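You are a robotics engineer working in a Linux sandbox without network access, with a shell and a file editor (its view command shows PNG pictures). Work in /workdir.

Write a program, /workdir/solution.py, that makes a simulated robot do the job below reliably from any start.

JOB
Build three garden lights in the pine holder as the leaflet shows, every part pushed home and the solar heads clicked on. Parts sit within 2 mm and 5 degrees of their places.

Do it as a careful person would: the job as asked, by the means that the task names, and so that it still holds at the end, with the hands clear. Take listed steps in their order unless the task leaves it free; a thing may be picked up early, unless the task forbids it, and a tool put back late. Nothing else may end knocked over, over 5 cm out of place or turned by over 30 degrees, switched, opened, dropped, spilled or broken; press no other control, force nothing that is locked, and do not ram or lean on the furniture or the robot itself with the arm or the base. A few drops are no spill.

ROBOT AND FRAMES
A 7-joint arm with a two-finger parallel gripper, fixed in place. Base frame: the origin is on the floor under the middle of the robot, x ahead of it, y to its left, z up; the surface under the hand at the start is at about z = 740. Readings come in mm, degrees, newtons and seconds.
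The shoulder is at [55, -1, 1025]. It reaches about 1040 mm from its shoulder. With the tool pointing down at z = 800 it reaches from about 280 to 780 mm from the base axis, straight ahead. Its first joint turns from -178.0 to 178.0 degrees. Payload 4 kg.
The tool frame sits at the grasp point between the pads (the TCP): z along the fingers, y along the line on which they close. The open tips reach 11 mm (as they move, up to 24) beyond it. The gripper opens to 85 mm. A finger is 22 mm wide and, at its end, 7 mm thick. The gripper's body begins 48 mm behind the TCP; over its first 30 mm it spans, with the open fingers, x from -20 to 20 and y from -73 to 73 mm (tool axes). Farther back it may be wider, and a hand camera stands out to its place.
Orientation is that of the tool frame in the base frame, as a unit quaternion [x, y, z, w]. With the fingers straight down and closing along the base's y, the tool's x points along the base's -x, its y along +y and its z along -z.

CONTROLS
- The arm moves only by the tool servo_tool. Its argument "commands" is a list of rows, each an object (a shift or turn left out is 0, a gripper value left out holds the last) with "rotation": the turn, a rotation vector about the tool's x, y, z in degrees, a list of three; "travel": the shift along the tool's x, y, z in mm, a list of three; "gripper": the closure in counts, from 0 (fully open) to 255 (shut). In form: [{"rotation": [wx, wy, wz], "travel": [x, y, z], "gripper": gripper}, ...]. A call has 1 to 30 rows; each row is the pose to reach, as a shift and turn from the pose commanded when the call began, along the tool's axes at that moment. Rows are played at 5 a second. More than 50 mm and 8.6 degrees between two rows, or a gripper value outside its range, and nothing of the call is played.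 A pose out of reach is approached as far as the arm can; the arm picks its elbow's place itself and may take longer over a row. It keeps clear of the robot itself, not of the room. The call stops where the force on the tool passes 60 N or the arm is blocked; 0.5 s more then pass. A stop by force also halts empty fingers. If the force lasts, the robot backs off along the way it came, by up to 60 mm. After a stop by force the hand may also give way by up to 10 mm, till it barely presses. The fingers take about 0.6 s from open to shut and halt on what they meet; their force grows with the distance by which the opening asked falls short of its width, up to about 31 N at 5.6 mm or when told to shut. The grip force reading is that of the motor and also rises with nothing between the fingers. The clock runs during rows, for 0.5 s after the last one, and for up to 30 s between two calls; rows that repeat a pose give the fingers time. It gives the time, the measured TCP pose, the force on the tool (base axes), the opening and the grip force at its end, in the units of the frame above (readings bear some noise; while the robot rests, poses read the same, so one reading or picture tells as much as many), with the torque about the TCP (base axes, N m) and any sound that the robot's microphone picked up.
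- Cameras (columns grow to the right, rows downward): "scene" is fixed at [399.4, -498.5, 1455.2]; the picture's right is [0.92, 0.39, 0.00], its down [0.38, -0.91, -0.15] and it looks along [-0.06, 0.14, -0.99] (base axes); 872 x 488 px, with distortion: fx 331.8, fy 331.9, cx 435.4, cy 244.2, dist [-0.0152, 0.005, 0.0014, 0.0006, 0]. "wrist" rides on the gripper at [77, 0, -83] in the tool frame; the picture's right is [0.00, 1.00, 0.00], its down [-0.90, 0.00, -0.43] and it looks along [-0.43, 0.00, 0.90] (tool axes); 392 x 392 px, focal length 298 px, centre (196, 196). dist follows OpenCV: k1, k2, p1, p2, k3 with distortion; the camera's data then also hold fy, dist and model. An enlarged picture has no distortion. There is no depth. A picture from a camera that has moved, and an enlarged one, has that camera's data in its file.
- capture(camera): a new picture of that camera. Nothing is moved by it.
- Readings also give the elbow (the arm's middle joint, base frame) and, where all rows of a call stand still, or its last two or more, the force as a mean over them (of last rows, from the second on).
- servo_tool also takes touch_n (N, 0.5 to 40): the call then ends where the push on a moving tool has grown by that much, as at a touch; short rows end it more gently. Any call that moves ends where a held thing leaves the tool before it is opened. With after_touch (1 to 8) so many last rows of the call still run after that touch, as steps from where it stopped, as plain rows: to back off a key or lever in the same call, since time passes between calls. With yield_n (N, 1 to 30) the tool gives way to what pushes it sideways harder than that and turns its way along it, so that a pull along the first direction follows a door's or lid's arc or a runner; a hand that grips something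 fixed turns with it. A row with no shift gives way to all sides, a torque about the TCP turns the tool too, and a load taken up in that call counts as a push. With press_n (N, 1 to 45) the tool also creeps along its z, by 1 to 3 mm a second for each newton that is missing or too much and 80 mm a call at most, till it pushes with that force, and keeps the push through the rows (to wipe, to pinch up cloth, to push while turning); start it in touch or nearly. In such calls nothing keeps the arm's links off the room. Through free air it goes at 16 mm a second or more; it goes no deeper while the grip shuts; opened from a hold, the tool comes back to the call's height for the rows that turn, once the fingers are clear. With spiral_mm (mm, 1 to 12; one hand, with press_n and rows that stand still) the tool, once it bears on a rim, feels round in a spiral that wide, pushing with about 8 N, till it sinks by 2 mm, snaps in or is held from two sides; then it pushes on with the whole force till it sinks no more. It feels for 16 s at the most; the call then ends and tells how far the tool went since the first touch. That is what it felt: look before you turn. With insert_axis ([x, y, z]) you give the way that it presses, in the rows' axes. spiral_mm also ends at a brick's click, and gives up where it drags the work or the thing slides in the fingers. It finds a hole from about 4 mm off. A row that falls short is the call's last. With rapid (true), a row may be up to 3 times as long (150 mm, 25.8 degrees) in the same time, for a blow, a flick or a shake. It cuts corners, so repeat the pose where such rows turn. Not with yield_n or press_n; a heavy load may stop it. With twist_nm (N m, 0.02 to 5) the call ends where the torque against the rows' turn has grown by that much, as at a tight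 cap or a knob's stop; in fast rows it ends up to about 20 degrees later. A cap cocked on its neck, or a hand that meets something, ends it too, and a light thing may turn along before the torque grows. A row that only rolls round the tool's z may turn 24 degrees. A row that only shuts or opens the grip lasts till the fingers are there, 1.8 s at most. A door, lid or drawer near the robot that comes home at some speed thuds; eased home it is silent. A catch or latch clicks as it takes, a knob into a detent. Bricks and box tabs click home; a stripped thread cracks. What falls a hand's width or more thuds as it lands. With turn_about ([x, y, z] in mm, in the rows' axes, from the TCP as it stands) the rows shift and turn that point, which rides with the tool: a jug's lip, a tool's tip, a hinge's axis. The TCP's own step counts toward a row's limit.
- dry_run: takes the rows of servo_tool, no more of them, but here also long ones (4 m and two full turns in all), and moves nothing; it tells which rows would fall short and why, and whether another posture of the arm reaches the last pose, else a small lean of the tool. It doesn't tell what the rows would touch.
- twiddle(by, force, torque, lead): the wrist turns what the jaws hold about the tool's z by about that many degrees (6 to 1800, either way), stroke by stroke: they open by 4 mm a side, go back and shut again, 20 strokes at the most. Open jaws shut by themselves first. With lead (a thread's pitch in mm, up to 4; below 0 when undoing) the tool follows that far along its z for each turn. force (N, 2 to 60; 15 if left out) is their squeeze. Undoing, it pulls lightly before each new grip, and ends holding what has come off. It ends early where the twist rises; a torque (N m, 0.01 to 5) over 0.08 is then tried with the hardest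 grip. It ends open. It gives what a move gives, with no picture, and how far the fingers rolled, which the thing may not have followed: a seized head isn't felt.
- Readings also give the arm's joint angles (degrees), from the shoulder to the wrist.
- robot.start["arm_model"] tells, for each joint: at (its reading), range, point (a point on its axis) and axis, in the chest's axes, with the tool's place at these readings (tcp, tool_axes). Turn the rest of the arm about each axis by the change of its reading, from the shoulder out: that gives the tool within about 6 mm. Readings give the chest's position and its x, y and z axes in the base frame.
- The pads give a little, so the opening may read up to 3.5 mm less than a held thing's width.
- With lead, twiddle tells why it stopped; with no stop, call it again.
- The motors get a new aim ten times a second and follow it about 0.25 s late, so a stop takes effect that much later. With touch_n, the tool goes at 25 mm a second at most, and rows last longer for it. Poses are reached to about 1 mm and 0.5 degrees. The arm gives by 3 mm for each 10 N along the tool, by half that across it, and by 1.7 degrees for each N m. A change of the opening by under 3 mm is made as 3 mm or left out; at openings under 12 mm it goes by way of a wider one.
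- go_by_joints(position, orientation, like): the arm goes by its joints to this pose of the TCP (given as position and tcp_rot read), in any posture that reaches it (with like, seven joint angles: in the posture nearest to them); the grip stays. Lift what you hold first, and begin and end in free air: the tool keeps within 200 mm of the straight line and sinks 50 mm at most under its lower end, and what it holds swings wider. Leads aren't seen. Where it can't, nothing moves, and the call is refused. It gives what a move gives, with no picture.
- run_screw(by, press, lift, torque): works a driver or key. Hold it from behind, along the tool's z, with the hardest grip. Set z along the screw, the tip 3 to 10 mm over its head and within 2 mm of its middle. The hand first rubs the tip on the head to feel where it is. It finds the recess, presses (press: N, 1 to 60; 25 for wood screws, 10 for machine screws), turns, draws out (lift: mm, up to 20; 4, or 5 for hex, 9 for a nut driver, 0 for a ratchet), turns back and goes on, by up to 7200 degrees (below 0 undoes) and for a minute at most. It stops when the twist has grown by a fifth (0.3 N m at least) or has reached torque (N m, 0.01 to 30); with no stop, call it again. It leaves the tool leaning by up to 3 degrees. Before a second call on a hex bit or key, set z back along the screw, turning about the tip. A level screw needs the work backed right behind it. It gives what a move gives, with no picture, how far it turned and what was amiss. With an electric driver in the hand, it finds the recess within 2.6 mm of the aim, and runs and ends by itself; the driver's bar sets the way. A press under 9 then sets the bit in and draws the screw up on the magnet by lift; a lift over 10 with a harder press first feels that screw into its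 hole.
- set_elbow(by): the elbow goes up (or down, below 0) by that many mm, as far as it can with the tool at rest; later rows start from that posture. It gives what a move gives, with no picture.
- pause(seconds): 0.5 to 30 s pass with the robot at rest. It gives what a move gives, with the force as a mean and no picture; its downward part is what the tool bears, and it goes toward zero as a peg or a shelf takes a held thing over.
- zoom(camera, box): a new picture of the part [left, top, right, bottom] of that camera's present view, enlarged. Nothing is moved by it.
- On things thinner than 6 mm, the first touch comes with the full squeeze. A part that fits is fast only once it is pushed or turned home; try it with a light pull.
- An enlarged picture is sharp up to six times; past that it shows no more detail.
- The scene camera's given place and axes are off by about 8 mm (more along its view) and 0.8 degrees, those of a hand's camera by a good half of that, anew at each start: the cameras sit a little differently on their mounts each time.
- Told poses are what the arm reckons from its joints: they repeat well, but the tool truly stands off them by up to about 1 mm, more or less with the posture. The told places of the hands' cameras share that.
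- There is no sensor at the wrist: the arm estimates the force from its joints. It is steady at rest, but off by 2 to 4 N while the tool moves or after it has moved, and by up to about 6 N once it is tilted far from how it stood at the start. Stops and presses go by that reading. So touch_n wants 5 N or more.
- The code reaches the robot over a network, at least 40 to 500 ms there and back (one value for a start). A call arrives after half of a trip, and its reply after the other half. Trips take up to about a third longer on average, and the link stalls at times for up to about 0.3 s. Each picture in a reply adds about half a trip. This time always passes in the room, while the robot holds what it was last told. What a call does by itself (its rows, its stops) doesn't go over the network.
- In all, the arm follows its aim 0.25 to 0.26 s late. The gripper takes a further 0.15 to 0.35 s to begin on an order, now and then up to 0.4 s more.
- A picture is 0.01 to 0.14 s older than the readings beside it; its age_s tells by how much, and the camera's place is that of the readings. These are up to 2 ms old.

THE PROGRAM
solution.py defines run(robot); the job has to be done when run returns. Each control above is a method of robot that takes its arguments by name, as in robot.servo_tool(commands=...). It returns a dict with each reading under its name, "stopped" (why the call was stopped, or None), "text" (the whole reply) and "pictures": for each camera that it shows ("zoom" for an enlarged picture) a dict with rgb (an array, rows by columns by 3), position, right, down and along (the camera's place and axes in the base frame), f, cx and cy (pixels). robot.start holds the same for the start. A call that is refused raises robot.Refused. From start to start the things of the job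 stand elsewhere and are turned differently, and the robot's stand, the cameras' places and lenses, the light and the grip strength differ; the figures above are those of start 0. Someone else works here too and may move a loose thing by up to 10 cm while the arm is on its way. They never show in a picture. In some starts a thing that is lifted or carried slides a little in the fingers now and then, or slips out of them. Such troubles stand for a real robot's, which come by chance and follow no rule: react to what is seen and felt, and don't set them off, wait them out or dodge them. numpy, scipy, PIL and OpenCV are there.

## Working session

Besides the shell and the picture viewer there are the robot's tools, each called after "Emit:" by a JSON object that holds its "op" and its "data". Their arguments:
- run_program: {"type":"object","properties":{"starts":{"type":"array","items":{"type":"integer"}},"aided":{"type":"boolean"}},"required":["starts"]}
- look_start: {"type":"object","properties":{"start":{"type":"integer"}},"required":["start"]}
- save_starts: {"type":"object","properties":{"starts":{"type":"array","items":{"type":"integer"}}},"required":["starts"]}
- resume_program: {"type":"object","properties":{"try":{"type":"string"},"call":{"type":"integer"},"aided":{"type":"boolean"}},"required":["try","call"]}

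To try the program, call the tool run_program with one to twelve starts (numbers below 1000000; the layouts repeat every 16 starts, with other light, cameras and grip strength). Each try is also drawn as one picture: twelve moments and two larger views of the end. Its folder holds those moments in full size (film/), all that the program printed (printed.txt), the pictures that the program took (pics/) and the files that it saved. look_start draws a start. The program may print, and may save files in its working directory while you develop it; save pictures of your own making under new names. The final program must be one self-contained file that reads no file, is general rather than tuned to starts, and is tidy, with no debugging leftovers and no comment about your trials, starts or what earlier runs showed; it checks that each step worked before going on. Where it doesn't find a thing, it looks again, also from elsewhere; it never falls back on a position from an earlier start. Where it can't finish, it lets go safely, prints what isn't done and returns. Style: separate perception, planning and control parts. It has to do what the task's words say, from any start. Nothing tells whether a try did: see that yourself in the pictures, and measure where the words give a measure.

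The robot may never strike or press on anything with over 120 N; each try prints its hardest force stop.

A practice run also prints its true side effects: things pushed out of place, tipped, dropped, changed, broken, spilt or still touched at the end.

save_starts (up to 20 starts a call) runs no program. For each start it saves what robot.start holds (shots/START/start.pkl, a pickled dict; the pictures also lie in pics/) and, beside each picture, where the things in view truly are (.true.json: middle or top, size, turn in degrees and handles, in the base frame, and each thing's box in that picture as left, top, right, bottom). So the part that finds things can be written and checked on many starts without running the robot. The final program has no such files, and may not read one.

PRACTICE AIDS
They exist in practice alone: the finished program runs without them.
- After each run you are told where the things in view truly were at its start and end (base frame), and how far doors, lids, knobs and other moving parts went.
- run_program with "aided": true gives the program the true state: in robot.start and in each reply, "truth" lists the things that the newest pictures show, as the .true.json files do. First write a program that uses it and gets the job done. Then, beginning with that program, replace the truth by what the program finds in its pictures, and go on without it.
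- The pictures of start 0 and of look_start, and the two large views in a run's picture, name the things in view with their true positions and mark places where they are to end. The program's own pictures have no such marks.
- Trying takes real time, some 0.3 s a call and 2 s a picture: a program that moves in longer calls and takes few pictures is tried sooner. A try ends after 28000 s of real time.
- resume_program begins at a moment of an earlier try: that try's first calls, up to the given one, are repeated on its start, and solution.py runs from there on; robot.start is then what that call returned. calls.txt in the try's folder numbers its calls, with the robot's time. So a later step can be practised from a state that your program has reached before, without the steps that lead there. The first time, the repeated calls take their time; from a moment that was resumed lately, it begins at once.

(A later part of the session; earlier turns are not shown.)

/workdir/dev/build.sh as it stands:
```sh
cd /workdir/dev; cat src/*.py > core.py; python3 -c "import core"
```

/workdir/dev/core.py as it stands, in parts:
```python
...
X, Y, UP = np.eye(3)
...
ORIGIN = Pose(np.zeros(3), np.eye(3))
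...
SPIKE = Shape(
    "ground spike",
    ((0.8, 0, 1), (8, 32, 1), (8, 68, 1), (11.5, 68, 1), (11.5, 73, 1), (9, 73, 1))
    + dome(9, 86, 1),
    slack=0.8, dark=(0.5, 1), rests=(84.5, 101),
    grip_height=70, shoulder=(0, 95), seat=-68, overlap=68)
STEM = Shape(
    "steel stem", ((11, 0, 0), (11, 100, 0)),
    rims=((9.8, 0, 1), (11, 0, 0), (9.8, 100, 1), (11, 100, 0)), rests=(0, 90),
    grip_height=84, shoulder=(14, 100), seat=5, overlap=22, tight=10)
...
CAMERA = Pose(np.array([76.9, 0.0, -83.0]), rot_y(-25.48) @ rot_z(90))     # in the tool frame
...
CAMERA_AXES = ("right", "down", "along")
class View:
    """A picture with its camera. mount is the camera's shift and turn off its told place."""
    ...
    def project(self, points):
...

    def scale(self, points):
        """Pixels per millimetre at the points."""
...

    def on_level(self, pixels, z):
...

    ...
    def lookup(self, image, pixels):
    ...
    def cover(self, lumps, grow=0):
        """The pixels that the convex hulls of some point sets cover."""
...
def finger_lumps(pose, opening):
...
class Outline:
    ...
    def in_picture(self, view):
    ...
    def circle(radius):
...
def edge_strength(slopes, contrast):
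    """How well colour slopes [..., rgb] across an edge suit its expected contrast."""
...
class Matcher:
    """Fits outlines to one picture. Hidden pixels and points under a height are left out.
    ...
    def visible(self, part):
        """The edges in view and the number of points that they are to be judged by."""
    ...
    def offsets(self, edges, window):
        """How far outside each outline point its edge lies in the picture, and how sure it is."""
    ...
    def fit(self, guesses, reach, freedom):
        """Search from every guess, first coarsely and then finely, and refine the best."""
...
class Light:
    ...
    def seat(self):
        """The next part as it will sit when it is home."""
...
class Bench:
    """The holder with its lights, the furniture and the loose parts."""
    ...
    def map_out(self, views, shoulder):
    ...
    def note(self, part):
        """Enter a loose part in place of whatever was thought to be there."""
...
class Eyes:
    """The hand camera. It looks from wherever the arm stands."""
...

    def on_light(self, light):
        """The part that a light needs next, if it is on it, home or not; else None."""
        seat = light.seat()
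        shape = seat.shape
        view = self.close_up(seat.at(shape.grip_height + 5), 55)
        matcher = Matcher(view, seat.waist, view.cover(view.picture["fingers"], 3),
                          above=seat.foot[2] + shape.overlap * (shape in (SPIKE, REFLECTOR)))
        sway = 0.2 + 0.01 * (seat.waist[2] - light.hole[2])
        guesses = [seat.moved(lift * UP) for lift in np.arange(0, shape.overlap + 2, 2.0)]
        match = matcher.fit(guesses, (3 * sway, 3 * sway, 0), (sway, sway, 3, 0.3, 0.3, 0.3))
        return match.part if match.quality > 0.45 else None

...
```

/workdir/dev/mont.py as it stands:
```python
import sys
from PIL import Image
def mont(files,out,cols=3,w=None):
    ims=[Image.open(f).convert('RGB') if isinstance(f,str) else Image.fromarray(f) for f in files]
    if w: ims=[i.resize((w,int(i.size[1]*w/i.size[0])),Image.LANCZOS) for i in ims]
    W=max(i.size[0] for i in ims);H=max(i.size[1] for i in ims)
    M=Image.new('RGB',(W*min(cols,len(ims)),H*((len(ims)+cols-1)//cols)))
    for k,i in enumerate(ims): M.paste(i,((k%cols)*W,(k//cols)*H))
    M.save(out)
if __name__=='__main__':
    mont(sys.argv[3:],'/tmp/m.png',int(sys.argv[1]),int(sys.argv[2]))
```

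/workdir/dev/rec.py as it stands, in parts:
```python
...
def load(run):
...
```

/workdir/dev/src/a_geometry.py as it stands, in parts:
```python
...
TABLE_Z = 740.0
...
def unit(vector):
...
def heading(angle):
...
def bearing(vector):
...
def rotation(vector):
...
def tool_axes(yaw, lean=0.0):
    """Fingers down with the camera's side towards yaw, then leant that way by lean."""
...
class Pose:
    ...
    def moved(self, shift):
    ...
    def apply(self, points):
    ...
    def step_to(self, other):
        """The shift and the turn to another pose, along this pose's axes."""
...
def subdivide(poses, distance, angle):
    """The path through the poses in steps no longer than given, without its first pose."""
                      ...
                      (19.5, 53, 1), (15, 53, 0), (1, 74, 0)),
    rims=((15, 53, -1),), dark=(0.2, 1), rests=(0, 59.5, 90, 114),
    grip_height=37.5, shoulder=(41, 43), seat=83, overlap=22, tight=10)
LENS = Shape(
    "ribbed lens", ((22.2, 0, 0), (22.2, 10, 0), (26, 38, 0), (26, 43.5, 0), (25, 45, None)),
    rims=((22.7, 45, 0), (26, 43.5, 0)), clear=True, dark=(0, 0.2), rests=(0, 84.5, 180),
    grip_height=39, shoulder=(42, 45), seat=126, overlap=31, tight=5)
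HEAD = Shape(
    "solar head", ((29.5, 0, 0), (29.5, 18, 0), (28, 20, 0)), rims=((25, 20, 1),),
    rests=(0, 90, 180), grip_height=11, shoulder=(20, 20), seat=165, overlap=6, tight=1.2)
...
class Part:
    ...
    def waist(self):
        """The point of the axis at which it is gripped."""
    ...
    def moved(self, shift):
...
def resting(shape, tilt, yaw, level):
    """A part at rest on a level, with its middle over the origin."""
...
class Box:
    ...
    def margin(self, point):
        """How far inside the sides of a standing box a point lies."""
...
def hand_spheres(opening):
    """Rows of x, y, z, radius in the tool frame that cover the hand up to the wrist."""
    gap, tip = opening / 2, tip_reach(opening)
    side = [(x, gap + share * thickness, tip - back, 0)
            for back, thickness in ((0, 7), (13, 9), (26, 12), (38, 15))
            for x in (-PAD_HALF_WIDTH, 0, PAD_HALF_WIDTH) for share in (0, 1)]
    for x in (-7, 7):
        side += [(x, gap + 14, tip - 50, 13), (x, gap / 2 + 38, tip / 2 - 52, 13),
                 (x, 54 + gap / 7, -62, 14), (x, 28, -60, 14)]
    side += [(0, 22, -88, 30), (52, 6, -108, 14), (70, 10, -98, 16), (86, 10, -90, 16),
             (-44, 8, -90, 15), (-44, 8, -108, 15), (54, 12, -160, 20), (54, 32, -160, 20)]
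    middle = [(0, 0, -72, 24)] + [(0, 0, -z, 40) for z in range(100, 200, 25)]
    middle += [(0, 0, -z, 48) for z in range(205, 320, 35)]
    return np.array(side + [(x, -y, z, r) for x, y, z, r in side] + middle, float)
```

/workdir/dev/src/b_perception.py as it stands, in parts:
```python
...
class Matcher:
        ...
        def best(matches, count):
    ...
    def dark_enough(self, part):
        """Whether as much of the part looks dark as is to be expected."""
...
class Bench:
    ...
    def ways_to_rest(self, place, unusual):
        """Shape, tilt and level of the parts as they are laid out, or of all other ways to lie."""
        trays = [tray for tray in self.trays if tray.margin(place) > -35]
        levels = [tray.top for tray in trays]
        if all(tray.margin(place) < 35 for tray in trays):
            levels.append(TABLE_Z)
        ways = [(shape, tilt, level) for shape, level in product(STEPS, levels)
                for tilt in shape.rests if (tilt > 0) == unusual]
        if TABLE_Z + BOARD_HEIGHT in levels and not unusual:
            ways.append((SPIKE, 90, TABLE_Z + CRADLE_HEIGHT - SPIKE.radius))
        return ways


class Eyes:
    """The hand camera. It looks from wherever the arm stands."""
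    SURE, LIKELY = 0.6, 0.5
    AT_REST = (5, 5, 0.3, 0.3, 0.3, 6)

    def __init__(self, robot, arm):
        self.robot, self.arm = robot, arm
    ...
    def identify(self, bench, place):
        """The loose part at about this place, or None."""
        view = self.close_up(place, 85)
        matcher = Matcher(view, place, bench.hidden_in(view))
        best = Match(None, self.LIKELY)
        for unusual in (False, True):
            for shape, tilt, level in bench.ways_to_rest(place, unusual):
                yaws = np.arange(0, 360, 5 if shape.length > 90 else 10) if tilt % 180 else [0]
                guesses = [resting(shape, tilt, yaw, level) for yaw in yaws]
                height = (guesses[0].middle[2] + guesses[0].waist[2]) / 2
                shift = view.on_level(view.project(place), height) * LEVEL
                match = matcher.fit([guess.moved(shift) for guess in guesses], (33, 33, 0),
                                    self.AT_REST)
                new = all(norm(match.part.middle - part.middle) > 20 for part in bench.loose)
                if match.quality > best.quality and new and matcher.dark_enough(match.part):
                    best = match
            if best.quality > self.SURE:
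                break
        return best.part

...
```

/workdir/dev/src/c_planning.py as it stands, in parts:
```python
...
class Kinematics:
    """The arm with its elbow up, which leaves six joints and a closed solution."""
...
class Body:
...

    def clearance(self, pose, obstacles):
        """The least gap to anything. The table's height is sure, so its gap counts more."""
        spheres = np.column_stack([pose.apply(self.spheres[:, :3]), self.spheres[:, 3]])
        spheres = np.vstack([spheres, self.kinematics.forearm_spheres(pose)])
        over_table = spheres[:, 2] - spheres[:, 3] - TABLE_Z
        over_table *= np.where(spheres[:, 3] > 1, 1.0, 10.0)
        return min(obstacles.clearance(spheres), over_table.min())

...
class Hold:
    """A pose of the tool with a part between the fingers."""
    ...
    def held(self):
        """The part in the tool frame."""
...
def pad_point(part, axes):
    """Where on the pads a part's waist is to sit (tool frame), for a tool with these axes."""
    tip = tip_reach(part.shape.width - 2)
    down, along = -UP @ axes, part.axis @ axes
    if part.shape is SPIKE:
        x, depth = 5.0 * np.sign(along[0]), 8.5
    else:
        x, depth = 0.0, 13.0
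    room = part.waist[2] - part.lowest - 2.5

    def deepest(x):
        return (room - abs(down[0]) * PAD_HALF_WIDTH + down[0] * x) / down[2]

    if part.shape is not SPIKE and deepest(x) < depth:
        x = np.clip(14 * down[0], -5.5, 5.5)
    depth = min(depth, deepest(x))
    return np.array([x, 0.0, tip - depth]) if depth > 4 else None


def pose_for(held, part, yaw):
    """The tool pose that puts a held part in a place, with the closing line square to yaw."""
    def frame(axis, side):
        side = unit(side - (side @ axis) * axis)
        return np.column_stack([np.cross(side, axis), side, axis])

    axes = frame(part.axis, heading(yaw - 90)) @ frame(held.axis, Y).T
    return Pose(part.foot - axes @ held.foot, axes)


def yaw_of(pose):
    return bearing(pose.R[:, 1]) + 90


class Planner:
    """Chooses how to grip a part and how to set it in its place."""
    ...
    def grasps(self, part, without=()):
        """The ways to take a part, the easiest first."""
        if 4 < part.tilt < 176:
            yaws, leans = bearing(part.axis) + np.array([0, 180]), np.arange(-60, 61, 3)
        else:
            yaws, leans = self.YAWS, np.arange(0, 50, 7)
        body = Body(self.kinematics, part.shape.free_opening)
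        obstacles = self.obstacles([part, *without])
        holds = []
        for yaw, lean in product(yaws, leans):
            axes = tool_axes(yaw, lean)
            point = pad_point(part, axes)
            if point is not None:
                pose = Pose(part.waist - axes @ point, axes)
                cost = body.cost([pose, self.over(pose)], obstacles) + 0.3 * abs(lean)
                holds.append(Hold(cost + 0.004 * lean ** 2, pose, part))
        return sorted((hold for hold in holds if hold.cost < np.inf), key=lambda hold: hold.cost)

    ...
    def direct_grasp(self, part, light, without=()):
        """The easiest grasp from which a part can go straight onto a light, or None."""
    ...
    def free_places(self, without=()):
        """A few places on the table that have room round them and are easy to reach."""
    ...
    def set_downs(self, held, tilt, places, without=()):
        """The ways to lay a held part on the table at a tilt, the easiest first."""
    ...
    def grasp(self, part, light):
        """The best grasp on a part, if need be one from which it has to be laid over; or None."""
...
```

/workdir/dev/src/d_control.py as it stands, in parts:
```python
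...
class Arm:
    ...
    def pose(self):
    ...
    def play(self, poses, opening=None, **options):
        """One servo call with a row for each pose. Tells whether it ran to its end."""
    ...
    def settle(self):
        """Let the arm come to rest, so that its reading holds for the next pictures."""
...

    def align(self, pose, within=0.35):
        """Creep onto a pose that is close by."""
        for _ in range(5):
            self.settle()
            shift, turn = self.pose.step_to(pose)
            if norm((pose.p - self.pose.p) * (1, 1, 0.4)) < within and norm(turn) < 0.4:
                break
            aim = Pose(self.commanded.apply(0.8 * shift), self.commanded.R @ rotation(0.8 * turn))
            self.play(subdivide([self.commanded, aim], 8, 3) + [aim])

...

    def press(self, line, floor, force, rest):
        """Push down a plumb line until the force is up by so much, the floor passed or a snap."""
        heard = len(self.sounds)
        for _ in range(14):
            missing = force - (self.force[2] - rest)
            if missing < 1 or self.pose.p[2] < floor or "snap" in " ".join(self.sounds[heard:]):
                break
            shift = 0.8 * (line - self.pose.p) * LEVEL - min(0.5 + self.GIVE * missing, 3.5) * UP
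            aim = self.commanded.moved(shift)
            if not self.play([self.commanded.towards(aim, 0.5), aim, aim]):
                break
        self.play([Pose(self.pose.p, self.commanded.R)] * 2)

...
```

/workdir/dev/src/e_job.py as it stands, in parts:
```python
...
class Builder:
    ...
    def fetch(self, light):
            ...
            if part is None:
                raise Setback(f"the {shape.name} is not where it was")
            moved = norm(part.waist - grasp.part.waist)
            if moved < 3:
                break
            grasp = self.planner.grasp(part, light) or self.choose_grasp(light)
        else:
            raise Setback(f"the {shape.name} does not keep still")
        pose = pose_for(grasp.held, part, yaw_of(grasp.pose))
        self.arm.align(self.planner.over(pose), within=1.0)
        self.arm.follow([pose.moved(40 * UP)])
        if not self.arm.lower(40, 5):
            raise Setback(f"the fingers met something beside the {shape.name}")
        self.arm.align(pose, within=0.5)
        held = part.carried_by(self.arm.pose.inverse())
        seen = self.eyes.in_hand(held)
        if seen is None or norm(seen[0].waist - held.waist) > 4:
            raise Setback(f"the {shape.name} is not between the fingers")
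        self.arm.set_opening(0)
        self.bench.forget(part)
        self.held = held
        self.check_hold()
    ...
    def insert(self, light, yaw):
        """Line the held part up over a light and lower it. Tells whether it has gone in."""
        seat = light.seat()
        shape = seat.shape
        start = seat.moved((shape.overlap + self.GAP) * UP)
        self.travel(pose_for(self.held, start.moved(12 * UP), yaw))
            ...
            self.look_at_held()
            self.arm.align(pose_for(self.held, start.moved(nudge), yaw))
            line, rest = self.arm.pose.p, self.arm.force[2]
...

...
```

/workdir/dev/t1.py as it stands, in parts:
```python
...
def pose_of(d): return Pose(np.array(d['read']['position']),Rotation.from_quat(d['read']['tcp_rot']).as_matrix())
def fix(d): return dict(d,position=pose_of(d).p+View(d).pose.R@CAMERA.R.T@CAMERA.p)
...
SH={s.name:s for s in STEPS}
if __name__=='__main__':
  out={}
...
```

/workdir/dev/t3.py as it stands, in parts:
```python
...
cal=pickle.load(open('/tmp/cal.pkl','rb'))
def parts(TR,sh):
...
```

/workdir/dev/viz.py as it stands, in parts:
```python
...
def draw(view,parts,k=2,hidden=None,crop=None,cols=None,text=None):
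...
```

```bash
cd /workdir/dev; cat > t2.py <<'E'
from t3 import *
run='009_start8'
m,h,sh=cal[run];s=8;K=Kinematics(pickle.load(open(f'../shots/{s}/start.pkl','rb')));L=load(run)
S=[View(dict(fix(d),fingers=finger_lumps(pose_of(d),85.3)),m) for d in L if d['tag']=='survey']
B=Bench(h);B.map_out(S,sh);B.loose=parts(L[10]['truth'],sh);P=Planner(K,B)
for l in B.lights:
    for _ in range(2): l.parts.append(l.seat())
p=[p for p in B.loose if p.shape is REFLECTOR and p.tilt>20][0];print(dbg.fmt(p))
v=View(fix(L[1]),m);M=Matcher(v,p.middle)
for t in REFLECTOR.rests:
    r=M.fit([resting(REFLECTOR,t,y,740).moved(p.middle*LEVEL) for y in range(0,360,10)],(20,20,0),Eyes.AT_REST);print(dbg.fmt(r))
B.note(r.part);p=r.part
G=P.grasps(p);print([dbg.fmt(g.pose) for g in G[:4]],len(G))
pl=P.free_places([p]);print(pl)
for t in REFLECTOR.rests[1:]:
    H=P.set_downs(G[0].held,t,pl,[p]);print(t,len(H),[dbg.fmt(h) for h in H[:2]])
    print([(round(bearing(h.part.axis)),round(h.cost),(lambda g:g and round(g.cost))(P.direct_grasp(h.part,B.lights[2],[p]))) for h in H[::4]])
ims=[]
for n in('sc0','sc1'):
    d=pickle.load(open(f'../runs/004_start0/x_{n}.pkl','rb'));v=View(d);T=pose_of(d);im=(255*(d['rgb']/255)**.6).astype(np.uint8)
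    for x in hand_spheres(85):
        q=T.apply(x[:3]);cv2.circle(im,tuple(np.rint(v.project(q)).astype(int)),max(1,int(x[3]*v.scale(q))),(255,0,0),1)
    ims.append(im)
mont(ims,'/tmp/m.png',2)
E
rm /tmp/m.png; python3 t2.py
```

```text
<base m[ 213. -777.  764.] t114.0 y-152>
q0.51<base m[ 207.4 -770.8  777. ] t0.0 y-41>
q0.52<base m[ 214.5 -778.1  763.2] t59.5 y137>
q0.37<base m[ 213.5 -777.2  763.9] t90.1 y-31>
q0.86<base m[ 213.2 -777.   764.3] t114.3 y-40>
['<[ 210.7 -774.9  772.2] yaw-40 lean24>', '<[ 211.1 -775.2  772.4] yaw-40 lean21>', '<[ 210.4 -774.7  772. ] yaw-40 lean27>', '<[ 210.1 -774.4  771.8] yaw-40 lean30>'] 23
[array([676.,  28.,   0.]), array([748., -20.,   0.]), array([ 172., -524.,    0.]), array([676., -44.,   0.]), array([ 340., -740.,    0.]), array([ 412., -644.,    0.])]
59.5 0 []
[]
90 64 ['<hold c0 <[ 170.4 -518.   769.9] yaw-75 lean48> <base m[ 172. -524.  764.] t90.0 y-75>>', '<hold c0 <[669.8  28.  769.9] yaw0 lean48> <base m[676.  28. 764.] t90.0 y0>>']
[(-75, 0, 27), (-90, 0, 28), (-15, 1, 29), (105, 7, 30), (-90, 9, 42), (0, 12, 57), (-30, 14, 29), (75, 18, 30), (-45, 20, 28), (-30, 25, 91), (-15, 29, 51), (-30, 32, 34), (60, 40, 29), (45, 48, 34), (-45, 55, 30), (165, 67, 30)]
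114 91 ['<hold c0 <[744.8 -20.  772.3] yaw0 lean24> <base m[748.  -20.  764.4] t114.0 y0>>', '<hold c0 <[ 339.2 -736.9  772.3] yaw-75 lean24> <base m[ 340.  -740.   764.4] t114.0 y-75>>']
[(0, 0, 86), (-15, 1, 86), (-45, 2, None), (-60, 2, None), (-30, 2, None), (-30, 3, 50), (15, 3, 51), (30, 3, 47), (-45, 3, 47), (60, 4, 78), (-75, 4, 62), (-75, 4, 83), (-135, 4, 42), (90, 5, 43), (0, 5, 57), (15, 5, 57), (180, 10, 43), (-120, 11, None), (-120, 16, 44), (-105, 20, 42), (75, 25, 43), (-135, 37, 45), (75, 42, 48)]
```

View /tmp/m.png

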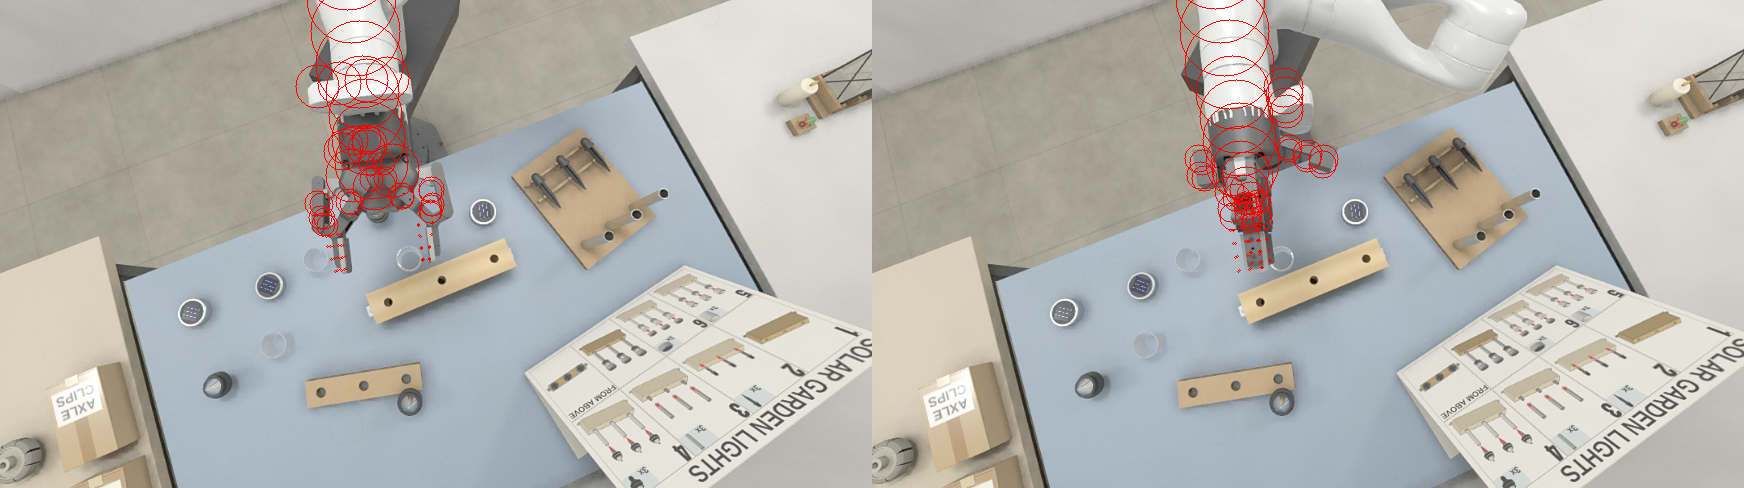

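```bash
cd /workdir/dev; python3 - <<'E'
p='src/a_geometry.py';s=open(p).read()
s=s.replace("(x, gap + 14, tip - 50, 13)","(x, gap + 17, tip - 50, 13)")
open(p,'w').write(s)
p='src/c_planning.py';s=open(p).read()
s=s.replace("room = part.waist[2] - part.lowest - 2.5\n","room = part.waist[2] - part.lowest - 2.5 - abs(down[1]) * (part.shape.free_opening / 2 + 7)\n")
a=s.index("def pose_for(");b=s.index("def yaw_of")
s=s[:a]+'''def pose_with(held, part, closing):
    """The tool pose that puts a held part in a place, with the fingers closing along a line."""
    def frame(axis, side):
        side = unit(side - (side @ axis) * axis)
        return np.column_stack([np.cross(side, axis), side, axis])

    axes = frame(part.axis, closing) @ frame(held.axis, Y).T
    return Pose(part.foot - axes @ held.foot, axes)


def pose_for(held, part, yaw):
    """The same, with the fingers level and the camera's side towards yaw."""
    return pose_with(held, part, heading(yaw - 90))


'''+s[b:]
s=s.replace("""            yaws, leans = bearing(part.axis) + np.array([0, 180]), np.arange(-60, 61, 3)
        else:
            yaws, leans = self.YAWS, np.arange(0, 50, 7)
""","""            yaws = bearing(part.axis) + np.array([0, 180])
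            choices = product(yaws, range(-60, 61, 3), (0, -10, 10, -20, 20))
        else:
            choices = product(self.YAWS, range(0, 50, 7), (0,))
""").replace("""        for yaw, lean in product(yaws, leans):
            axes = tool_axes(yaw, lean)
""","""        for yaw, lean, roll in choices:
            axes = rotation(roll * part.axis) @ tool_axes(yaw, lean)
""").replace("+ 0.3 * abs(lean)\n","\n").replace("obstacles) \n","obstacles)\n").replace("holds.append(Hold(cost + 0.004 * lean ** 2, pose, part))","cost += 0.3 * abs(lean) + 0.004 * lean ** 2 + 4 * abs(roll)\n                holds.append(Hold(cost, pose, part))")
open(p,'w').write(s)
p='src/e_job.py';s=open(p).read()
s=s.replace("pose = pose_for(grasp.held, part, yaw_of(grasp.pose))","pose = pose_with(grasp.held, part, grasp.pose.R[:, 1])")
open(p,'w').write(s)
E
sh build.sh
```

```text
(no output)
```

Emit:
{"op": "run_program", "data": {"starts": [0], "aided": true}}

```text
start 0: the program ran to its end; ended at 129 s after 85 calls; force stops 0; side effects: pl spike is still touched; picture: runs/010_start0/film.png
truly, at the start (base frame, mm): ground spike middle [599.0, -77.0, 773.0], turned -121.0 degrees; steel stem middle [720.0, -149.0, 802.0], turned -121.0 degrees; reflector base middle [213.0, -381.0, 777.0], turned 116.0 degrees; ribbed lens middle [137.0, -705.0, 762.0], turned 10.0 degrees; ground spike middle [563.0, -137.0, 773.0], turned -121.0 degrees; steel stem middle [684.0, -209.0, 802.0], turned -121.0 degrees; reflector base middle [70.0, -815.0, 777.0], turned -115.0 degrees; ribbed lens middle [314.0, -446.0, 762.0], turned -133.0 degrees; ground spike middle [527.0, -197.0, 773.0], turned -121.0 degrees; steel stem middle [648.0, -270.0, 802.0], turned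 -121.0 degrees; reflector base middle [425.0, -699.0, 777.0], turned 94.0 degrees; ribbed lens middle [139.0, -522.0, 762.0], turned 150.0 degrees; solar head middle [419.0, -289.0, 750.0], turned -151.0 degrees; solar head middle [-57.0, -720.0, 750.0], turned -79.0 degrees; solar head middle [65.0, -609.0, 750.0], turned 93.0 degrees
truly, at the end (base frame, mm): ground spike middle [599.0, -77.0, 773.0], turned -121.0 degrees; steel stem middle [720.0, -149.0, 802.0], turned -121.0 degrees; reflector base middle [213.0, -381.0, 777.0], turned 116.0 degrees; ribbed lens middle [137.0, -705.0, 762.0], turned 10.0 degrees; ground spike middle [563.0, -137.0, 773.0], turned -121.0 degrees; steel stem middle [684.0, -209.0, 802.0], turned -121.0 degrees; reflector base middle [70.0, -815.0, 777.0], turned -115.0 degrees; ribbed lens middle [314.0, -446.0, 762.0], turned -133.0 degrees; ground spike middle [315.0, -540.0, 871.0], turned 119.0 degrees; steel stem middle [648.0, -270.0, 802.0], turned -121.0 degrees; reflector base middle [425.0, -699.0, 777.0], turned 94.0 degrees; ribbed lens middle [139.0, -522.0, 762.0], turned 150.0 degrees; solar head middle [419.0, -289.0, 750.0], turned -151.0 degrees; solar head middle [-57.0, -720.0, 750.0], turned -79.0 degrees; solar head middle [65.0, -609.0, 750.0], turned 93.0 degrees; dish block middle [330.0, -711.0, 751.0], turned -149.0 degrees
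~~~~~~~~~~~~~^^^^^^^^^^^^^^^^^^^^^^^^^^
  File "/workdir/dev/rec.py", line 11, in call
    try: r=getattr(s.r,name)(**k)
           ~~~~~~~~~~~~~~~~~^^^^^
           ~~~~~~~~~~~~^^
Refused: the rows must be a list of 1 to 30 entries
```

```bash
cd /workdir; grep -v 'pause' runs/010_start0/log.txt | grep -v '^  File\|^    ' | cut -c1-210
```

```text
>> find_bench 
#2 go_by_ t 6.4 [125.0, -475.1, 1169.8] F [-1.3, 1.9, -0.3] o 85.3 g 0.1 q [-84, 12, -2, 72, 1, 81, -1]  
#3 servo_ comma=11 t 9.3 [371.7, -365.2, 1169.5] F [0.1, 0.7, 1.7] o 85.3 g 0.0 q [-60, 13, -14, 72, 4, 81, -3]  
#4 go_by_ t 10.7 [372.2, -364.8, 1169.9] F [-0.7, 2.1, 0.4] o 85.3 g 0.1 q [-50, 12, -1, 72, 0, 81, 0]  
#5 servo_ comma=15 t 14.4 [599.5, -28.6, 1169.7] F [0.3, 0.4, -0.1] o 85.3 g 0.1 q [-19, 11, -20, 80, 6, 60, -4]  
#8 servo_ comma=10 t 18.5 [544.1, -239.3, 1170.1] F [1.1, 1.9, -1.4] o 85.3 g 0.1 q [-33, 10, -8, 81, 2, 59, -1]  
#11 servo_ comma=10 t 22.6 [410.7, -411.4, 1169.9] F [0.6, 1.5, -0.6] o 85.3 g 0.1 q [-50, 10, -1, 80, 0, 60, 0]  
#14 servo_ comma=10 t 26.8 [219.6, -515.8, 1170.7] F [1.4, 3.2, 0.8] o 85.3 g 0.1 q [-64, 10, 11, 80, -3, 60, 2]  
#17 servo_ comma=10 t 30.9 [3.2, -537.4, 1170.9] F [1.6, 2.6, 1.0] o 85.3 g 0.0 q [-78, 10, 23, 81, -6, 60, 5]  
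#20 servo_ comma=15 t 37.4 [353.0, -480.2, 984.1] F [-2.0, 0.5, -1.4] o 85.3 g 0.1 q [-47, 38, 23, 65, -14, 80, -76]  
#23 servo_ comma=17 t 42.9 [370.1, -429.0, 987.1] F [0.6, 0.8, 0.0] o 85.3 g 0.0 q [-52, 18, 2, 103, -2, 35, 1]  
#26 servo_ comma=17 t 48.4 [423.6, -429.5, 984.7] F [-0.8, 1.0, 1.3] o 85.3 g 0.1 q [-59, 39, -19, 64, 12, 78, 78]  
   mount [4.12, -5.22, -1.27, 0.41, -0.22, 0.03] <light[ 314.4 -540.8  814.9] 0> <light[ 392.2 -463.1  814.9] 0> <light[ 470.1 -385.4  814.9] 0>
>> survey 
#29 servo_ comma=16 t 57.9 [369.6, -366.3, 1170.4] F [0.8, 0.6, -0.9] o 85.3 g 0.1 q [-52, 12, -3, 72, 1, 81, 0]  
#30 servo_ comma=15 t 61.6 [2.6, -537.0, 1168.3] F [1.5, 0.4, 0.6] o 85.3 g 0.1 q [-83, 10, 17, 81, -5, 60, 4]  
  = identify  [  62.4 -609.3  770. ] -> <head m[  63.8 -610.   749.8] t0.0 y79> lens0:0.88 head0:0.68 base0:0.32 0.1s
  = identify  [ -56.4 -716.2  770. ] -> <head m[ -57.9 -720.6  749.7] t0.2 y-104> lens0:0.78 head0:0.69 base0:0.37 0.1s
  = identify  [  69.1 -818.6  770. ] -> <base m[  69.1 -815.8  777. ] t0.0 y30> base0:0.70 head0:0.47 lens0:0.46 0.1s
  = identify  [ 207.2 -377.   770. ] -> <base m[ 212.2 -381.7  777. ] t0.0 y132> base0:0.70 lens0:0.56 head0:0.43 0.2s
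  = identify  [ 137.  -706.6  770. ] -> <lens m[ 135.5 -705.2  762.5] t0.5 y-37> lens0:0.64 head0:0.35 stem0:0.25 0.2s
  = identify  [ 135.1 -523.4  770. ] -> <lens m[ 138.3 -522.3  762.5] t0.3 y40> lens0:0.61 head0:0.30 base0:0.28 0.1s
#39 servo_ comma=10 t 68.3 [220.2, -516.1, 1169.6] F [-0.3, 1.4, 1.5] o 85.3 g 0.1 q [-67, 10, 8, 81, -2, 60, 2]  
  = identify  [ 425.8 -702.1  770. ] -> <base m[ 424.6 -699.5  776.9] t0.0 y5> base0:0.68 lens0:0.46 lens0:0.45 0.2s
  = identify  [ 315.5 -446.4  770. ] -> <lens m[ 313.7 -446.7  762.7] t0.2 y66> lens0:0.71 head0:0.32 stem0:0.24 0.2s
#44 servo_ comma=10 t 73.5 [410.6, -411.5, 1170.4] F [-0.6, 1.0, 0.2] o 85.3 g 0.0 q [-54, 10, -5, 80, 1, 60, -1]  
  = identify  [ 419.  -291.2  770. ] -> <head m[ 419.1 -289.6  749.9] t0.0 y172> lens0:0.83 head0:0.65 base0:0.38 0.1s
  = identify  [ 664.9 -259.1  770. ] -> <stem m[ 654.3 -264.8  789.9] t0.2 y-129> stem0:0.67 stem0:0.55 spike90:0.28 0.9s
#49 servo_ comma=10 t 79.3 [544.0, -239.1, 1170.2] F [0.3, 1.1, 1.8] o 85.3 g 0.2 q [-38, 10, -14, 81, 4, 59, -3]  
  = identify  [ 554.6 -131.   770. ] -> <spike m[ 562.9 -137.2  773. ] t90.0 y149> spike90:0.70 lens0:0.30 stem0:0.25 0.8s
  = identify  [ 518.3 -192.3  770. ] -> <spike m[ 526.8 -197.2  773. ] t90.0 y149> spike90:0.62 stem0:0.34 stem0:0.33 1.0s
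  = identify  [590.2 -71.1 770. ] -> <spike m[598.9 -77.2 773. ] t90.0 y149> spike90:0.71 lens0:0.29 lens0:0.27 1.2s
  = identify  [ 705.2 -201.2  770. ] -> <stem m[ 686.2 -208.4  789.9] t0.2 y4> stem0:0.70 stem1:0.47 spike90:0.25 0.8s
  = identify  [ 747.5 -128.7  770. ] -> <stem m[ 723.2 -146.8  789.9] t0.3 y16> stem0:0.64 stem0:0.42 spike90:0.36 1.0s
#57 servo_ comma=10 t 89.9 [599.0, -29.0, 1170.3] F [0.2, 0.9, 0.8] o 85.3 g 0.0 q [-22, 11, -23, 80, 7, 60, -5]  
   loose <head m[  63.8 -610.   749.8] t0.0 y79> <head m[ -57.9 -720.6  749.7] t0.2 y-104> <base m[  69.1 -815.8  777. ] t0.0 y30> <base m[ 212.2 -381.7  777. ] t0.0 y132> <lens m[ 135.5 -705.2  762.5] t0.5 y-3
>> fetch <light[ 314.4 -540.8  814.9] 0>
>> choose_grasp <light[ 314.4 -540.8  814.9] 0>
  = choose_grasp <light[ 314.4 -540.8  814.9] 0> -> <hold c94 <[ 503.1 -182.9  790.1] yaw-31 lean33> <spike m[ 526.8 -197.2  773. ] t90.0 y149>>  1.0s
#60 servo_ comma=15 t 96.2 [503.4, -183.3, 860.0] F [1.0, 1.3, 0.3] o 40.8 g 0.1 q [-6, 26, 16, 130, 0, -8, -12]  
  = locate <spike m[ 526.8 -197.2  773. ] t90.0 y149> -> <spike m[ 526.9 -197.4  773.1] t90.0 y149> spike90:0.68 0.1s
#63 servo_ comma=2 t 98.7 [503.1, -183.4, 859.8] F [-0.3, 1.3, 2.4] o 40.8 g 0.1 q [-6, 26, 16, 130, 0, -7, -12]  
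#65 servo_ comma=4 t 101.4 [503.0, -183.3, 830.2] F [0.7, 1.3, 0.1] o 40.8 g 0.1 q [-7, 31, 14, 131, 0, -13, -13]  
#66 servo_ comma=10 touch=7.0 t 104.1 [503.5, -182.8, 789.9] F [0.6, 0.3, 3.2] o 40.8 g 0.0 q [-9, 38, 13, 132, -1, -21, -14]  
  = in_hand <spike m[14.2  0.4 29.1] t122.7 y-180> -> <spike m[14.5  0.2 28.2] t120.6 y180>  spike121:0.69 0.2s
#69 servo_ comma=3 t 107.6 [503.5, -182.8, 789.9] F [0.6, 0.3, 3.1] o 22.9 g 30.8 q [-8, 38, 13, 132, -1, -21, -14]  
#70 servo_ comma=7 t 109.6 [503.0, -183.7, 859.8] F [2.1, 3.1, 0.3] o 22.9 g 30.5 q [-6, 26, 16, 130, -1, -7, -12]  
>> choose_seating <light[ 314.4 -540.8  814.9] 0>
  = in_hand <spike m[14.2  0.4 29.1] t122.7 y-180> -> <spike m[14.5  0.  28.6] t122.2 y180>  spike121:0.88 0.2s
  = choose_seating <light[ 314.4 -540.8  814.9] 0> -> <hold c66 <[ 300.1 -549.1  841. ] yaw-150 lean-58> <spike m[ 314.4 -540.8  813.5] t0.0 y11>>  0.2s
>> insert <light[ 314.4 -540.8  814.9] 0> 210.0
#73 servo_ comma=26 t 117.2 [300.5, -549.1, 911.2] F [0.8, -1.0, -2.0] o 22.9 g 31.3 q [-98, 70, -32, 44, -23, 93, -66]  
  = in_hand <spike m[14.5  0.  28.6] t122.2 y180> -> <spike m[14.5  0.  28.6] t122.1 y-180>  spike121:0.89 0.1s
#76 servo_ comma=3 t 120.0 [300.1, -548.1, 901.2] F [0.0, 0.4, -0.2] o 22.9 g 30.4 q [-98, 71, -31, 44, -23, 93, -65]  
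#78 servo_ comma=2 t 122.3 [299.7, -549.6, 899.0] F [0.1, -0.1, 0.2] o 22.9 g 30.6 q [-98, 71, -31, 44, -23, 93, -65]  
#80 servo_ comma=2 t 124.5 [299.7, -549.6, 899.1] F [0.1, -0.1, 0.3] o 22.9 g 31.0 q [-98, 71, -31, 44, -23, 93, -65]  
#82 servo_ comma=2 t 126.8 [300.7, -549.0, 898.1] F [0.0, 0.9, 1.0] o 22.9 g 30.6 q [-98, 71, -31, 44, -23, 93, -65]  
#84 servo_ comma=2 t 129.1 [300.3, -548.2, 899.3] F [-0.3, 2.1, -1.8] o 22.9 g 31.4 q [-98, 71, -31, 44, -23, 92, -65]  
#85 servo_tool {'commands': 31, 'touch_n': 7.0} REFUSED the rows must be a list of 1 to 30 entries
Traceback (most recent call last):
Refused: the rows must be a list of 1 to 30 entries
END real 95 sim 129.1
```

```bash
cd /workdir/dev; cat > shp.py <<'E'
"""edge residuals by edge class"""
from t1 import *
import collections,glob
def events(run):
    E=[]
    with open(f'../runs/{run}/events.pkl','rb') as f:
        while True:
            try: E.append(pickle.load(f))
            except EOFError: return E
def cur(p): return Part(SH[p.shape.name],p.foot,p.axis)
def mkview(d,m,tool=False):
    T=ORIGIN if tool else Pose(pose_of(d).p,View(d).pose.R@CAMERA.R.T)
    return View(dict(d,position=T.apply(CAMERA.p),fingers=finger_lumps(T,d['read']['opening']),**dict(zip(CAMERA_AXES,(T.R@CAMERA.R).T))),m)
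def collect(runs,kinds):
    D=collections.defaultdict(list)
    for run in runs:
        P={d['n']:d for d in load(run)}
        for name,n,m,a,r in events(run):
            if name not in kinds or r is None: continue
            p=cur(r);v=mkview(P[n],m)
            if p.shape is not SPIKE and name!='on_light':
                if p.tilt>3: continue
                z=752 if p.shape is STEM else 740
                top=v.on_level(v.project(p.top),z+p.shape.length);p=Part(p.shape,np.r_[top[:2],z],UP)
            M=Matcher(v,p.middle,v.cover(v.picture['fingers'],3));p=M.fit([p],(2,2,0),(5,5,.02,.02,.02,3)).part
            e,_=M.visible(p);o,s=M.offsets(e,1.0);h=(e.points-p.foot)@p.axis;rad=e.points-p.foot-np.outer(h,p.axis);rr=norm(rad,axis=1)
            px,ac=e.in_picture(v);sl=v.lookup(M.slopes[M.FINE],px);u,w=ac.T[...,None]
            sq=edge_strength(sl[:,0]*u+sl[:,1]*w,e.contrast);sk=np.abs(sl[:,1]*u-sl[:,0]*w).mean(-1);vote=np.maximum(sq-1.5*sk,0)/(abs(sq)+.06)
            pts=[q[:2] for q in p.shape.profile+p.shape.rims];hs=[q[1] for q in p.shape.profile]
            for i in range(len(h)):
                k=[q for q in pts if abs(q[0]-rr[i])+abs(q[1]-h[i])<.01]
                key=('c',round(k[0][1],1),round(k[0][0],1)) if k else ('s',round(hs[np.searchsorted(hs,h[i])-1],1),0)
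                D[(p.shape.name,)+key].append((o[i],s[i],e.normals[i]@rad[i]/rr[i],e.normals[i]@p.axis,vote[i],sq[i]))
    for k in sorted(D):
        A=np.array(D[k]);w=A[:,1].copy()
        if len(A)<12: continue
        for _ in range(5):
            J=A[:,2:4];x=np.linalg.solve((J.T*w)@J+np.diag([.01,.3 if k[1]=='c' else 1e3]),(J.T*w)@A[:,0]);r=A[:,0]-J@x;w=A[:,1]/(1+(r/.2)**2)
        print(k[0].split()[-1],*k[1:],'n',len(A),'dr,dh',x,'mad %.2f vote %.2f slope %.2f'%(np.median(abs(r)),A[:,4].mean(),np.median(A[:,5])))
if __name__=='__main__': collect([g.split('/')[-1] for a in sys.argv[2:] for g in glob.glob(f'../runs/{a}*')],sys.argv[1].split(','))
E
python3 shp.py identify 010
```

```text
spike c 0 0.8 n 57 dr,dh [-0.42  0.02] mad 0.04 vote 0.72 slope 2.94
spike c 68 11.5 n 36 dr,dh [-0.11  0.04] mad 0.03 vote 0.61 slope 1.90
spike c 73 11.5 n 24 dr,dh [-0.75  0.29] mad 0.08 vote 0.16 slope 0.45
spike c 93.8 4.5 n 16 dr,dh [-0.13  0.02] mad 0.02 vote 0.83 slope 3.43
spike c 94.9 1.6 n 35 dr,dh [ 0.34 -0.09] mad 0.02 vote 0.92 slope 3.35
spike s 0 0 n 84 dr,dh [ 0.14 -0.  ] mad 0.07 vote 0.84 slope 1.83
spike s 32 0 n 90 dr,dh [ 0.06 -0.  ] mad 0.16 vote 0.62 slope 1.00
spike s 68 0 n 12 dr,dh [-0.2  0. ] mad 0.07 vote 0.76 slope 1.64
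spike s 73 0 n 36 dr,dh [-0.11  0.  ] mad 0.49 vote 0.29 slope 0.06
spike s 86.0 0 n 12 dr,dh [-0.03 -0.  ] mad 0.05 vote 0.84 slope 2.62
spike s 89.1 0 n 12 dr,dh [-0.03 -0.  ] mad 0.06 vote 0.83 slope 3.19
spike s 91.8 0 n 12 dr,dh [-0. -0.] mad 0.03 vote 0.86 slope 3.44
base c 32 24 n 82 dr,dh [-0.1  -0.17] mad 0.04 vote 0.86 slope 2.38
base c 43 24 n 54 dr,dh [-0.12  0.09] mad 0.04 vote 0.90 slope 3.97
base c 53 15 n 108 dr,dh [0.3  0.67] mad 0.24 vote 0.38 slope -0.41
base c 53 19.5 n 41 dr,dh [ 0.12 -0.36] mad 0.06 vote 0.85 slope 3.93
lens c 0 22.2 n 69 dr,dh [ 0.26 -0.14] mad 0.19 vote 0.52 slope 0.38
lens c 38 26 n 28 dr,dh [-0.29 -0.01] mad 0.18 vote 0.56 slope 0.39
lens c 43.5 26 n 303 dr,dh [-0.06  0.18] mad 0.19 vote 0.64 slope 0.36
lens c 45 22.7 n 171 dr,dh [0.39 1.4 ] mad 0.12 vote 0.63 slope 0.54
head c 0 29.5 n 95 dr,dh [-0.29 -0.31] mad 0.32 vote 0.50 slope 0.33
head c 18 29.5 n 127 dr,dh [-0.38  0.15] mad 0.19 vote 0.62 slope 0.41
head c 20 25 n 186 dr,dh [-0.47  0.12] mad 0.27 vote 0.72 slope 2.20
head s 0 0 n 12 dr,dh [-0.48  0.  ] mad 0.17 vote 0.58 slope 0.50
stem c 0 11 n 124 dr,dh [-0.04  0.06] mad 0.19 vote 0.43 slope 0.29
stem c 100 9.8 n 109 dr,dh [-0.06 -0.11] mad 0.36 vote 0.48 slope 1.83
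stem c 100 11 n 159 dr,dh [-0.23 -0.49] mad 0.27 vote 0.57 slope 0.54
stem s 0 0 n 86 dr,dh [ 0.08 -0.  ] mad 0.10 vote 0.41 slope 0.21
```

```bash
cd /workdir/dev; python3 - <<'E'
p='src/a_geometry.py';s=open(p).read()
s=s.replace("rims=((15, 53, -1),)","rims=((15, 53, 0),)")
open(p,'w').write(s)
p='src/b_perception.py';s=open(p).read()
s=s.replace("""                new = all(norm(match.part.middle - part.middle) > 20 for part in bench.loose)
                if match.quality > best.quality and new and matcher.dark_enough(match.part):
""","""                if (match.quality > best.quality and bench.has_room_for(match.part, level)
                        and matcher.dark_enough(match.part)):
""")
s=s.replace("""        return ways
""",'''        return ways

    def has_room_for(self, part, level):
        """Whether a part can be resting on that level where it is."""
        tops = [tray.top for tray in self.trays if tray.margin(part.middle) > 0]
        beneath = max(tops, default=TABLE_Z)
        return ((level > TABLE_Z) == (beneath > TABLE_Z)
                and all(norm(part.middle - other.middle) > 20 for other in self.loose))
''').replace("tray.margin(place) > -35","tray.margin(place) > -60")
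open(p,'w').write(s)
p='src/d_control.py';s=open(p).read()
a=s.index('    def align');b=s.index('    def press')
s=s[:a]+'''    def align(self, pose, within):
        """Creep down onto a pose that is close by, taking out the sideways error on the way."""
        for share in (0.45, 0.55, 1, 1, 1, 1):
            self.settle()
            stage = pose.moved((1 - share) * (self.pose.p[2] - pose.p[2]) * UP)
            shift, turn = self.pose.step_to(stage)
            miss = pose.p - self.pose.p
            if norm(miss[:2]) < within and abs(miss[2]) < 1.2 and norm(turn) < 0.6:
                break
            aim = Pose(self.commanded.apply(shift), self.commanded.R @ rotation(turn))
            self.play(subdivide([self.commanded, aim], 4, 3) + [aim])

    def lower(self, depth, step):
        """Go straight down until something is touched. Tells whether the way was free."""
        step = max(step, depth / (self.MOST_ROWS - 2))
        poses = subdivide([self.commanded, self.commanded.moved(-depth * UP)], step, 5)
        return self.play(poses + poses[-1:], touch_n=self.TOUCH)

'''+s[b:]
open(p,'w').write(s)
p='src/e_job.py';s=open(p).read()
s=s.replace("self.arm.align(pose_for(self.held, start.moved(nudge), yaw))","self.arm.align(pose_for(self.held, start.moved(nudge), yaw),\n                           0.45 if shape in (LENS, HEAD) else 0.9)").replace("within=0.5","within=0.9")
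open(p,'w').write(s)
E
sh build.sh; cat > lg.sh <<'E'
# lg.sh run from to : condensed log
grep -v 'pause\|identify\|^>> choose' /workdir/runs/$1*/log.txt | sed -n "${2:-1},${3:-9999}p" | sed -E 's/<light[^>]*>//; s/servo_ comma=/r/; s/ t [0-9.]+ \[/ [/; s/ g [0-9.]+ q/ q/; s/(in_hand|locate) <[^>]*> ->/\1/; s/, /,/g; s/ +/ /g' | cut -c1-${4:-170}
E
```

```text
(no output)
```

Emit:
{"op": "run_program", "data": {"starts": [0], "aided": true}}

```text
start 0: the program ran to its end; ended at 1901 s after 715 calls; force stops 0; side effects: none; picture: runs/011_start0/film.png
truly, at the start (base frame, mm): ground spike middle [599.0, -77.0, 773.0], turned -121.0 degrees; steel stem middle [720.0, -149.0, 802.0], turned -121.0 degrees; reflector base middle [213.0, -381.0, 777.0], turned 116.0 degrees; ribbed lens middle [137.0, -705.0, 762.0], turned 10.0 degrees; ground spike middle [563.0, -137.0, 773.0], turned -121.0 degrees; steel stem middle [684.0, -209.0, 802.0], turned -121.0 degrees; reflector base middle [70.0, -815.0, 777.0], turned -115.0 degrees; ribbed lens middle [314.0, -446.0, 762.0], turned -133.0 degrees; ground spike middle [527.0, -197.0, 773.0], turned -121.0 degrees; steel stem middle [648.0, -270.0, 802.0], turned -121.0 degrees; reflector base middle [425.0, -699.0, 777.0], turned 94.0 degrees; ribbed lens middle [139.0, -522.0, 762.0], turned 150.0 degrees; solar head middle [419.0, -289.0, 750.0], turned -151.0 degrees; solar head middle [-57.0, -720.0, 750.0], turned -79.0 degrees; solar head middle [65.0, -609.0, 750.0], turned 93.0 degrees
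truly, at the end (base frame, mm): ground spike middle [471.0, -385.0, 794.0], turned -56.0 degrees; steel stem middle [720.0, -149.0, 802.0], turned -121.0 degrees; reflector base middle [213.0, -381.0, 777.0], turned 116.0 degrees; ribbed lens middle [137.0, -705.0, 762.0], turned 10.0 degrees; ground spike middle [393.0, -463.0, 794.0], turned -80.0 degrees; steel stem middle [684.0, -209.0, 802.0], turned -121.0 degrees; reflector base middle [70.0, -815.0, 777.0], turned -115.0 degrees; ribbed lens middle [314.0, -446.0, 762.0], turned -133.0 degrees; ground spike middle [315.0, -541.0, 794.0], turned 123.0 degrees; steel stem middle [648.0, -270.0, 802.0], turned -121.0 degrees; reflector base middle [425.0, -699.0, 777.0], turned 94.0 degrees; ribbed lens middle [139.0, -522.0, 762.0], turned 150.0 degrees; solar head middle [419.0, -289.0, 750.0], turned -151.0 degrees; solar head middle [-57.0, -720.0, 750.0], turned -79.0 degrees; solar head middle [65.0, -609.0, 750.0], turned 93.0 degrees
Trying again: the steel stem is not between the fingers.
Trying again: the steel stem is not where it was.
Trying again: the steel stem is not between the fingers.
Trying again: the steel stem is not where it was.
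Trying again: the steel stem is not between the fingers.
Trying again: the steel stem is not where it was.
Trying again: the steel stem is not where it was.
Trying again: the steel stem is not between the fingers.
```

```bash
cd /workdir/dev; sh lg.sh 011 30 48; grep -n 'stem' ../runs/011_start0/log.txt | grep 'locate\|in_hand' | cut -c1-200 | head -6; cat > ev.py <<'E'
"""ev.py run kinds [shape] [first] [count]: montage of perception events"""
from shp import *
def show(run,sel,cols=5,w=380):
    P={d['n']:d for d in load(run)};ims=[]
    for name,n,m,a,r in sel:
        v=mkview(P[n],m,name=='in_hand');g=[cur(x) for x in a if isinstance(x,Part)]
        ims.append(draw(v,[cur(r)] if r else g,2,cols=[(255,0,0) if r else (0,255,0)]));cv2.putText(ims[-1],f'{name} #{n}',(5,30),0,1,(255,255,0),2)
    mont(ims,'/tmp/m.png',cols,w)
if __name__=='__main__':
    A=sys.argv+['','0','10'][len(sys.argv)-3:];run=glob.glob(f'../runs/{A[1]}*')[0].split('/')[-1]
    def nm(e):
        p=[x for x in (e[4],*e[3]) if isinstance(x,Part)];return p[0].shape.name if p else 'none'
    E=events(run)
    S=[e for e in E if str(e[1]) in A[2].split(',')] or [e for e in E if e[0] in A[2].split(',') and A[3] in nm(e)][int(A[4]):][:int(A[5])]
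    show(run,S)
E
rm /tmp/m.png; python3 ev.py 011 locate,in_hand,on_light '' 5 15
```

```text
 = locate <spike m[ 527.1 -197.1 773.1] t90.0 y149> spike90:0.69 0.1s
#81 r2 [502.9,-182.6,859.1] F [0.0,0.5,-1.4] o 40.8 q [-10,26,11,130,-20,-8,8] 
#83 r4 [503.0,-183.6,829.5] F [0.5,-0.4,2.0] o 40.8 q [-14,30,6,131,-18,-14,6] 
#84 r10 touch=7.0 [503.9,-184.2,789.6] F [0.6,2.8,2.3] o 40.8 q [-16,38,2,132,-16,-22,3] 
#86 r2 [503.2,-182.7,790.6] F [0.2,1.7,1.4] o 40.8 q [-16,37,2,132,-16,-22,3] 
 = in_hand <spike m[14.2 -0.1 29.3] t122.3 y-180> spike115:0.66 0.2s
#89 r3 [503.3,-182.9,790.6] F [-0.4,0.6,0.9] o 22.9 q [-17,37,2,132,-16,-22,3] 
#90 r7 [504.2,-182.1,860.2] F [0.2,2.9,1.3] o 22.9 q [-9,26,11,130,-20,-7,7] 
 = in_hand <spike m[14.2 -0.1 29.2] t122.4 y180> spike116:0.88 0.1s
 = choose_seating -> <hold c66 <[ 299.6 -549.3 841.1] yaw-150 lean-58> <spike m[ 314.5 -540.8 813.5] t0.0 y-90>> 0.1s
>> insert 210.0
#93 r26 [299.2,-550.1,911.2] F [-1.0,0.8,-0.6] o 22.9 q [-94,68,-17,43,-35,97,-61] 
 = in_hand <spike m[14.2 -0.1 29.2] t122.2 y180> spike121:0.90 0.1s
#96 r3 [300.4,-549.6,905.5] F [0.0,-0.4,-1.4] o 22.9 q [-94,69,-17,44,-35,96,-61] 
#98 r2 [299.5,-549.0,901.6] F [-1.2,2.0,-0.4] o 22.9 q [-94,69,-17,44,-35,96,-61] 
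#100 r2 [299.6,-549.2,899.3] F [-1.0,0.6,-0.6] o 22.9 q [-94,69,-17,44,-35,96,-60] 
#102 r29 touch=7.0 [299.6,-549.3,839.9] F [-1.2,0.8,0.5] o 22.9 q [-94,74,-16,44,-34,92,-56] 
 = insert 210.0 -> True 0.2s
>> let_go 
177:  = locate <stem m[ 683.5 -210.1  802. ] t0.4 y-159> -> <stem m[ 684.4 -209.6  801.9] t0.5 y-148> stem1:0.51 0.1s
181:  = in_hand <stem m[-0.  -0.2 45.3] t179.6 y-170> -> <stem m[-1.7 -0.2 49.6] t175.5 y-170>  stem175:0.69 0.1s
230:  = locate <stem m[ 683.6 -209.4  802. ] t0.5 y78> -> None stem0:0.45 0.1s
292:  = locate <stem m[ 647.3 -269.8  801.9] t0.8 y165> -> <stem m[ 648.6 -269.9  801.9] t1.1 y-167> stem1:0.53 0.1s
300:  = in_hand <stem m[ 0.3 -0.  45.8] t179.2 y170> -> <stem m[-4.2 -0.3 52.3] t174.7 y-179>  stem175:0.69 0.2s
365:  = locate <stem m[ 647.5 -269.2  802. ] t0.1 y5> -> None stem0:0.47 0.1s
```

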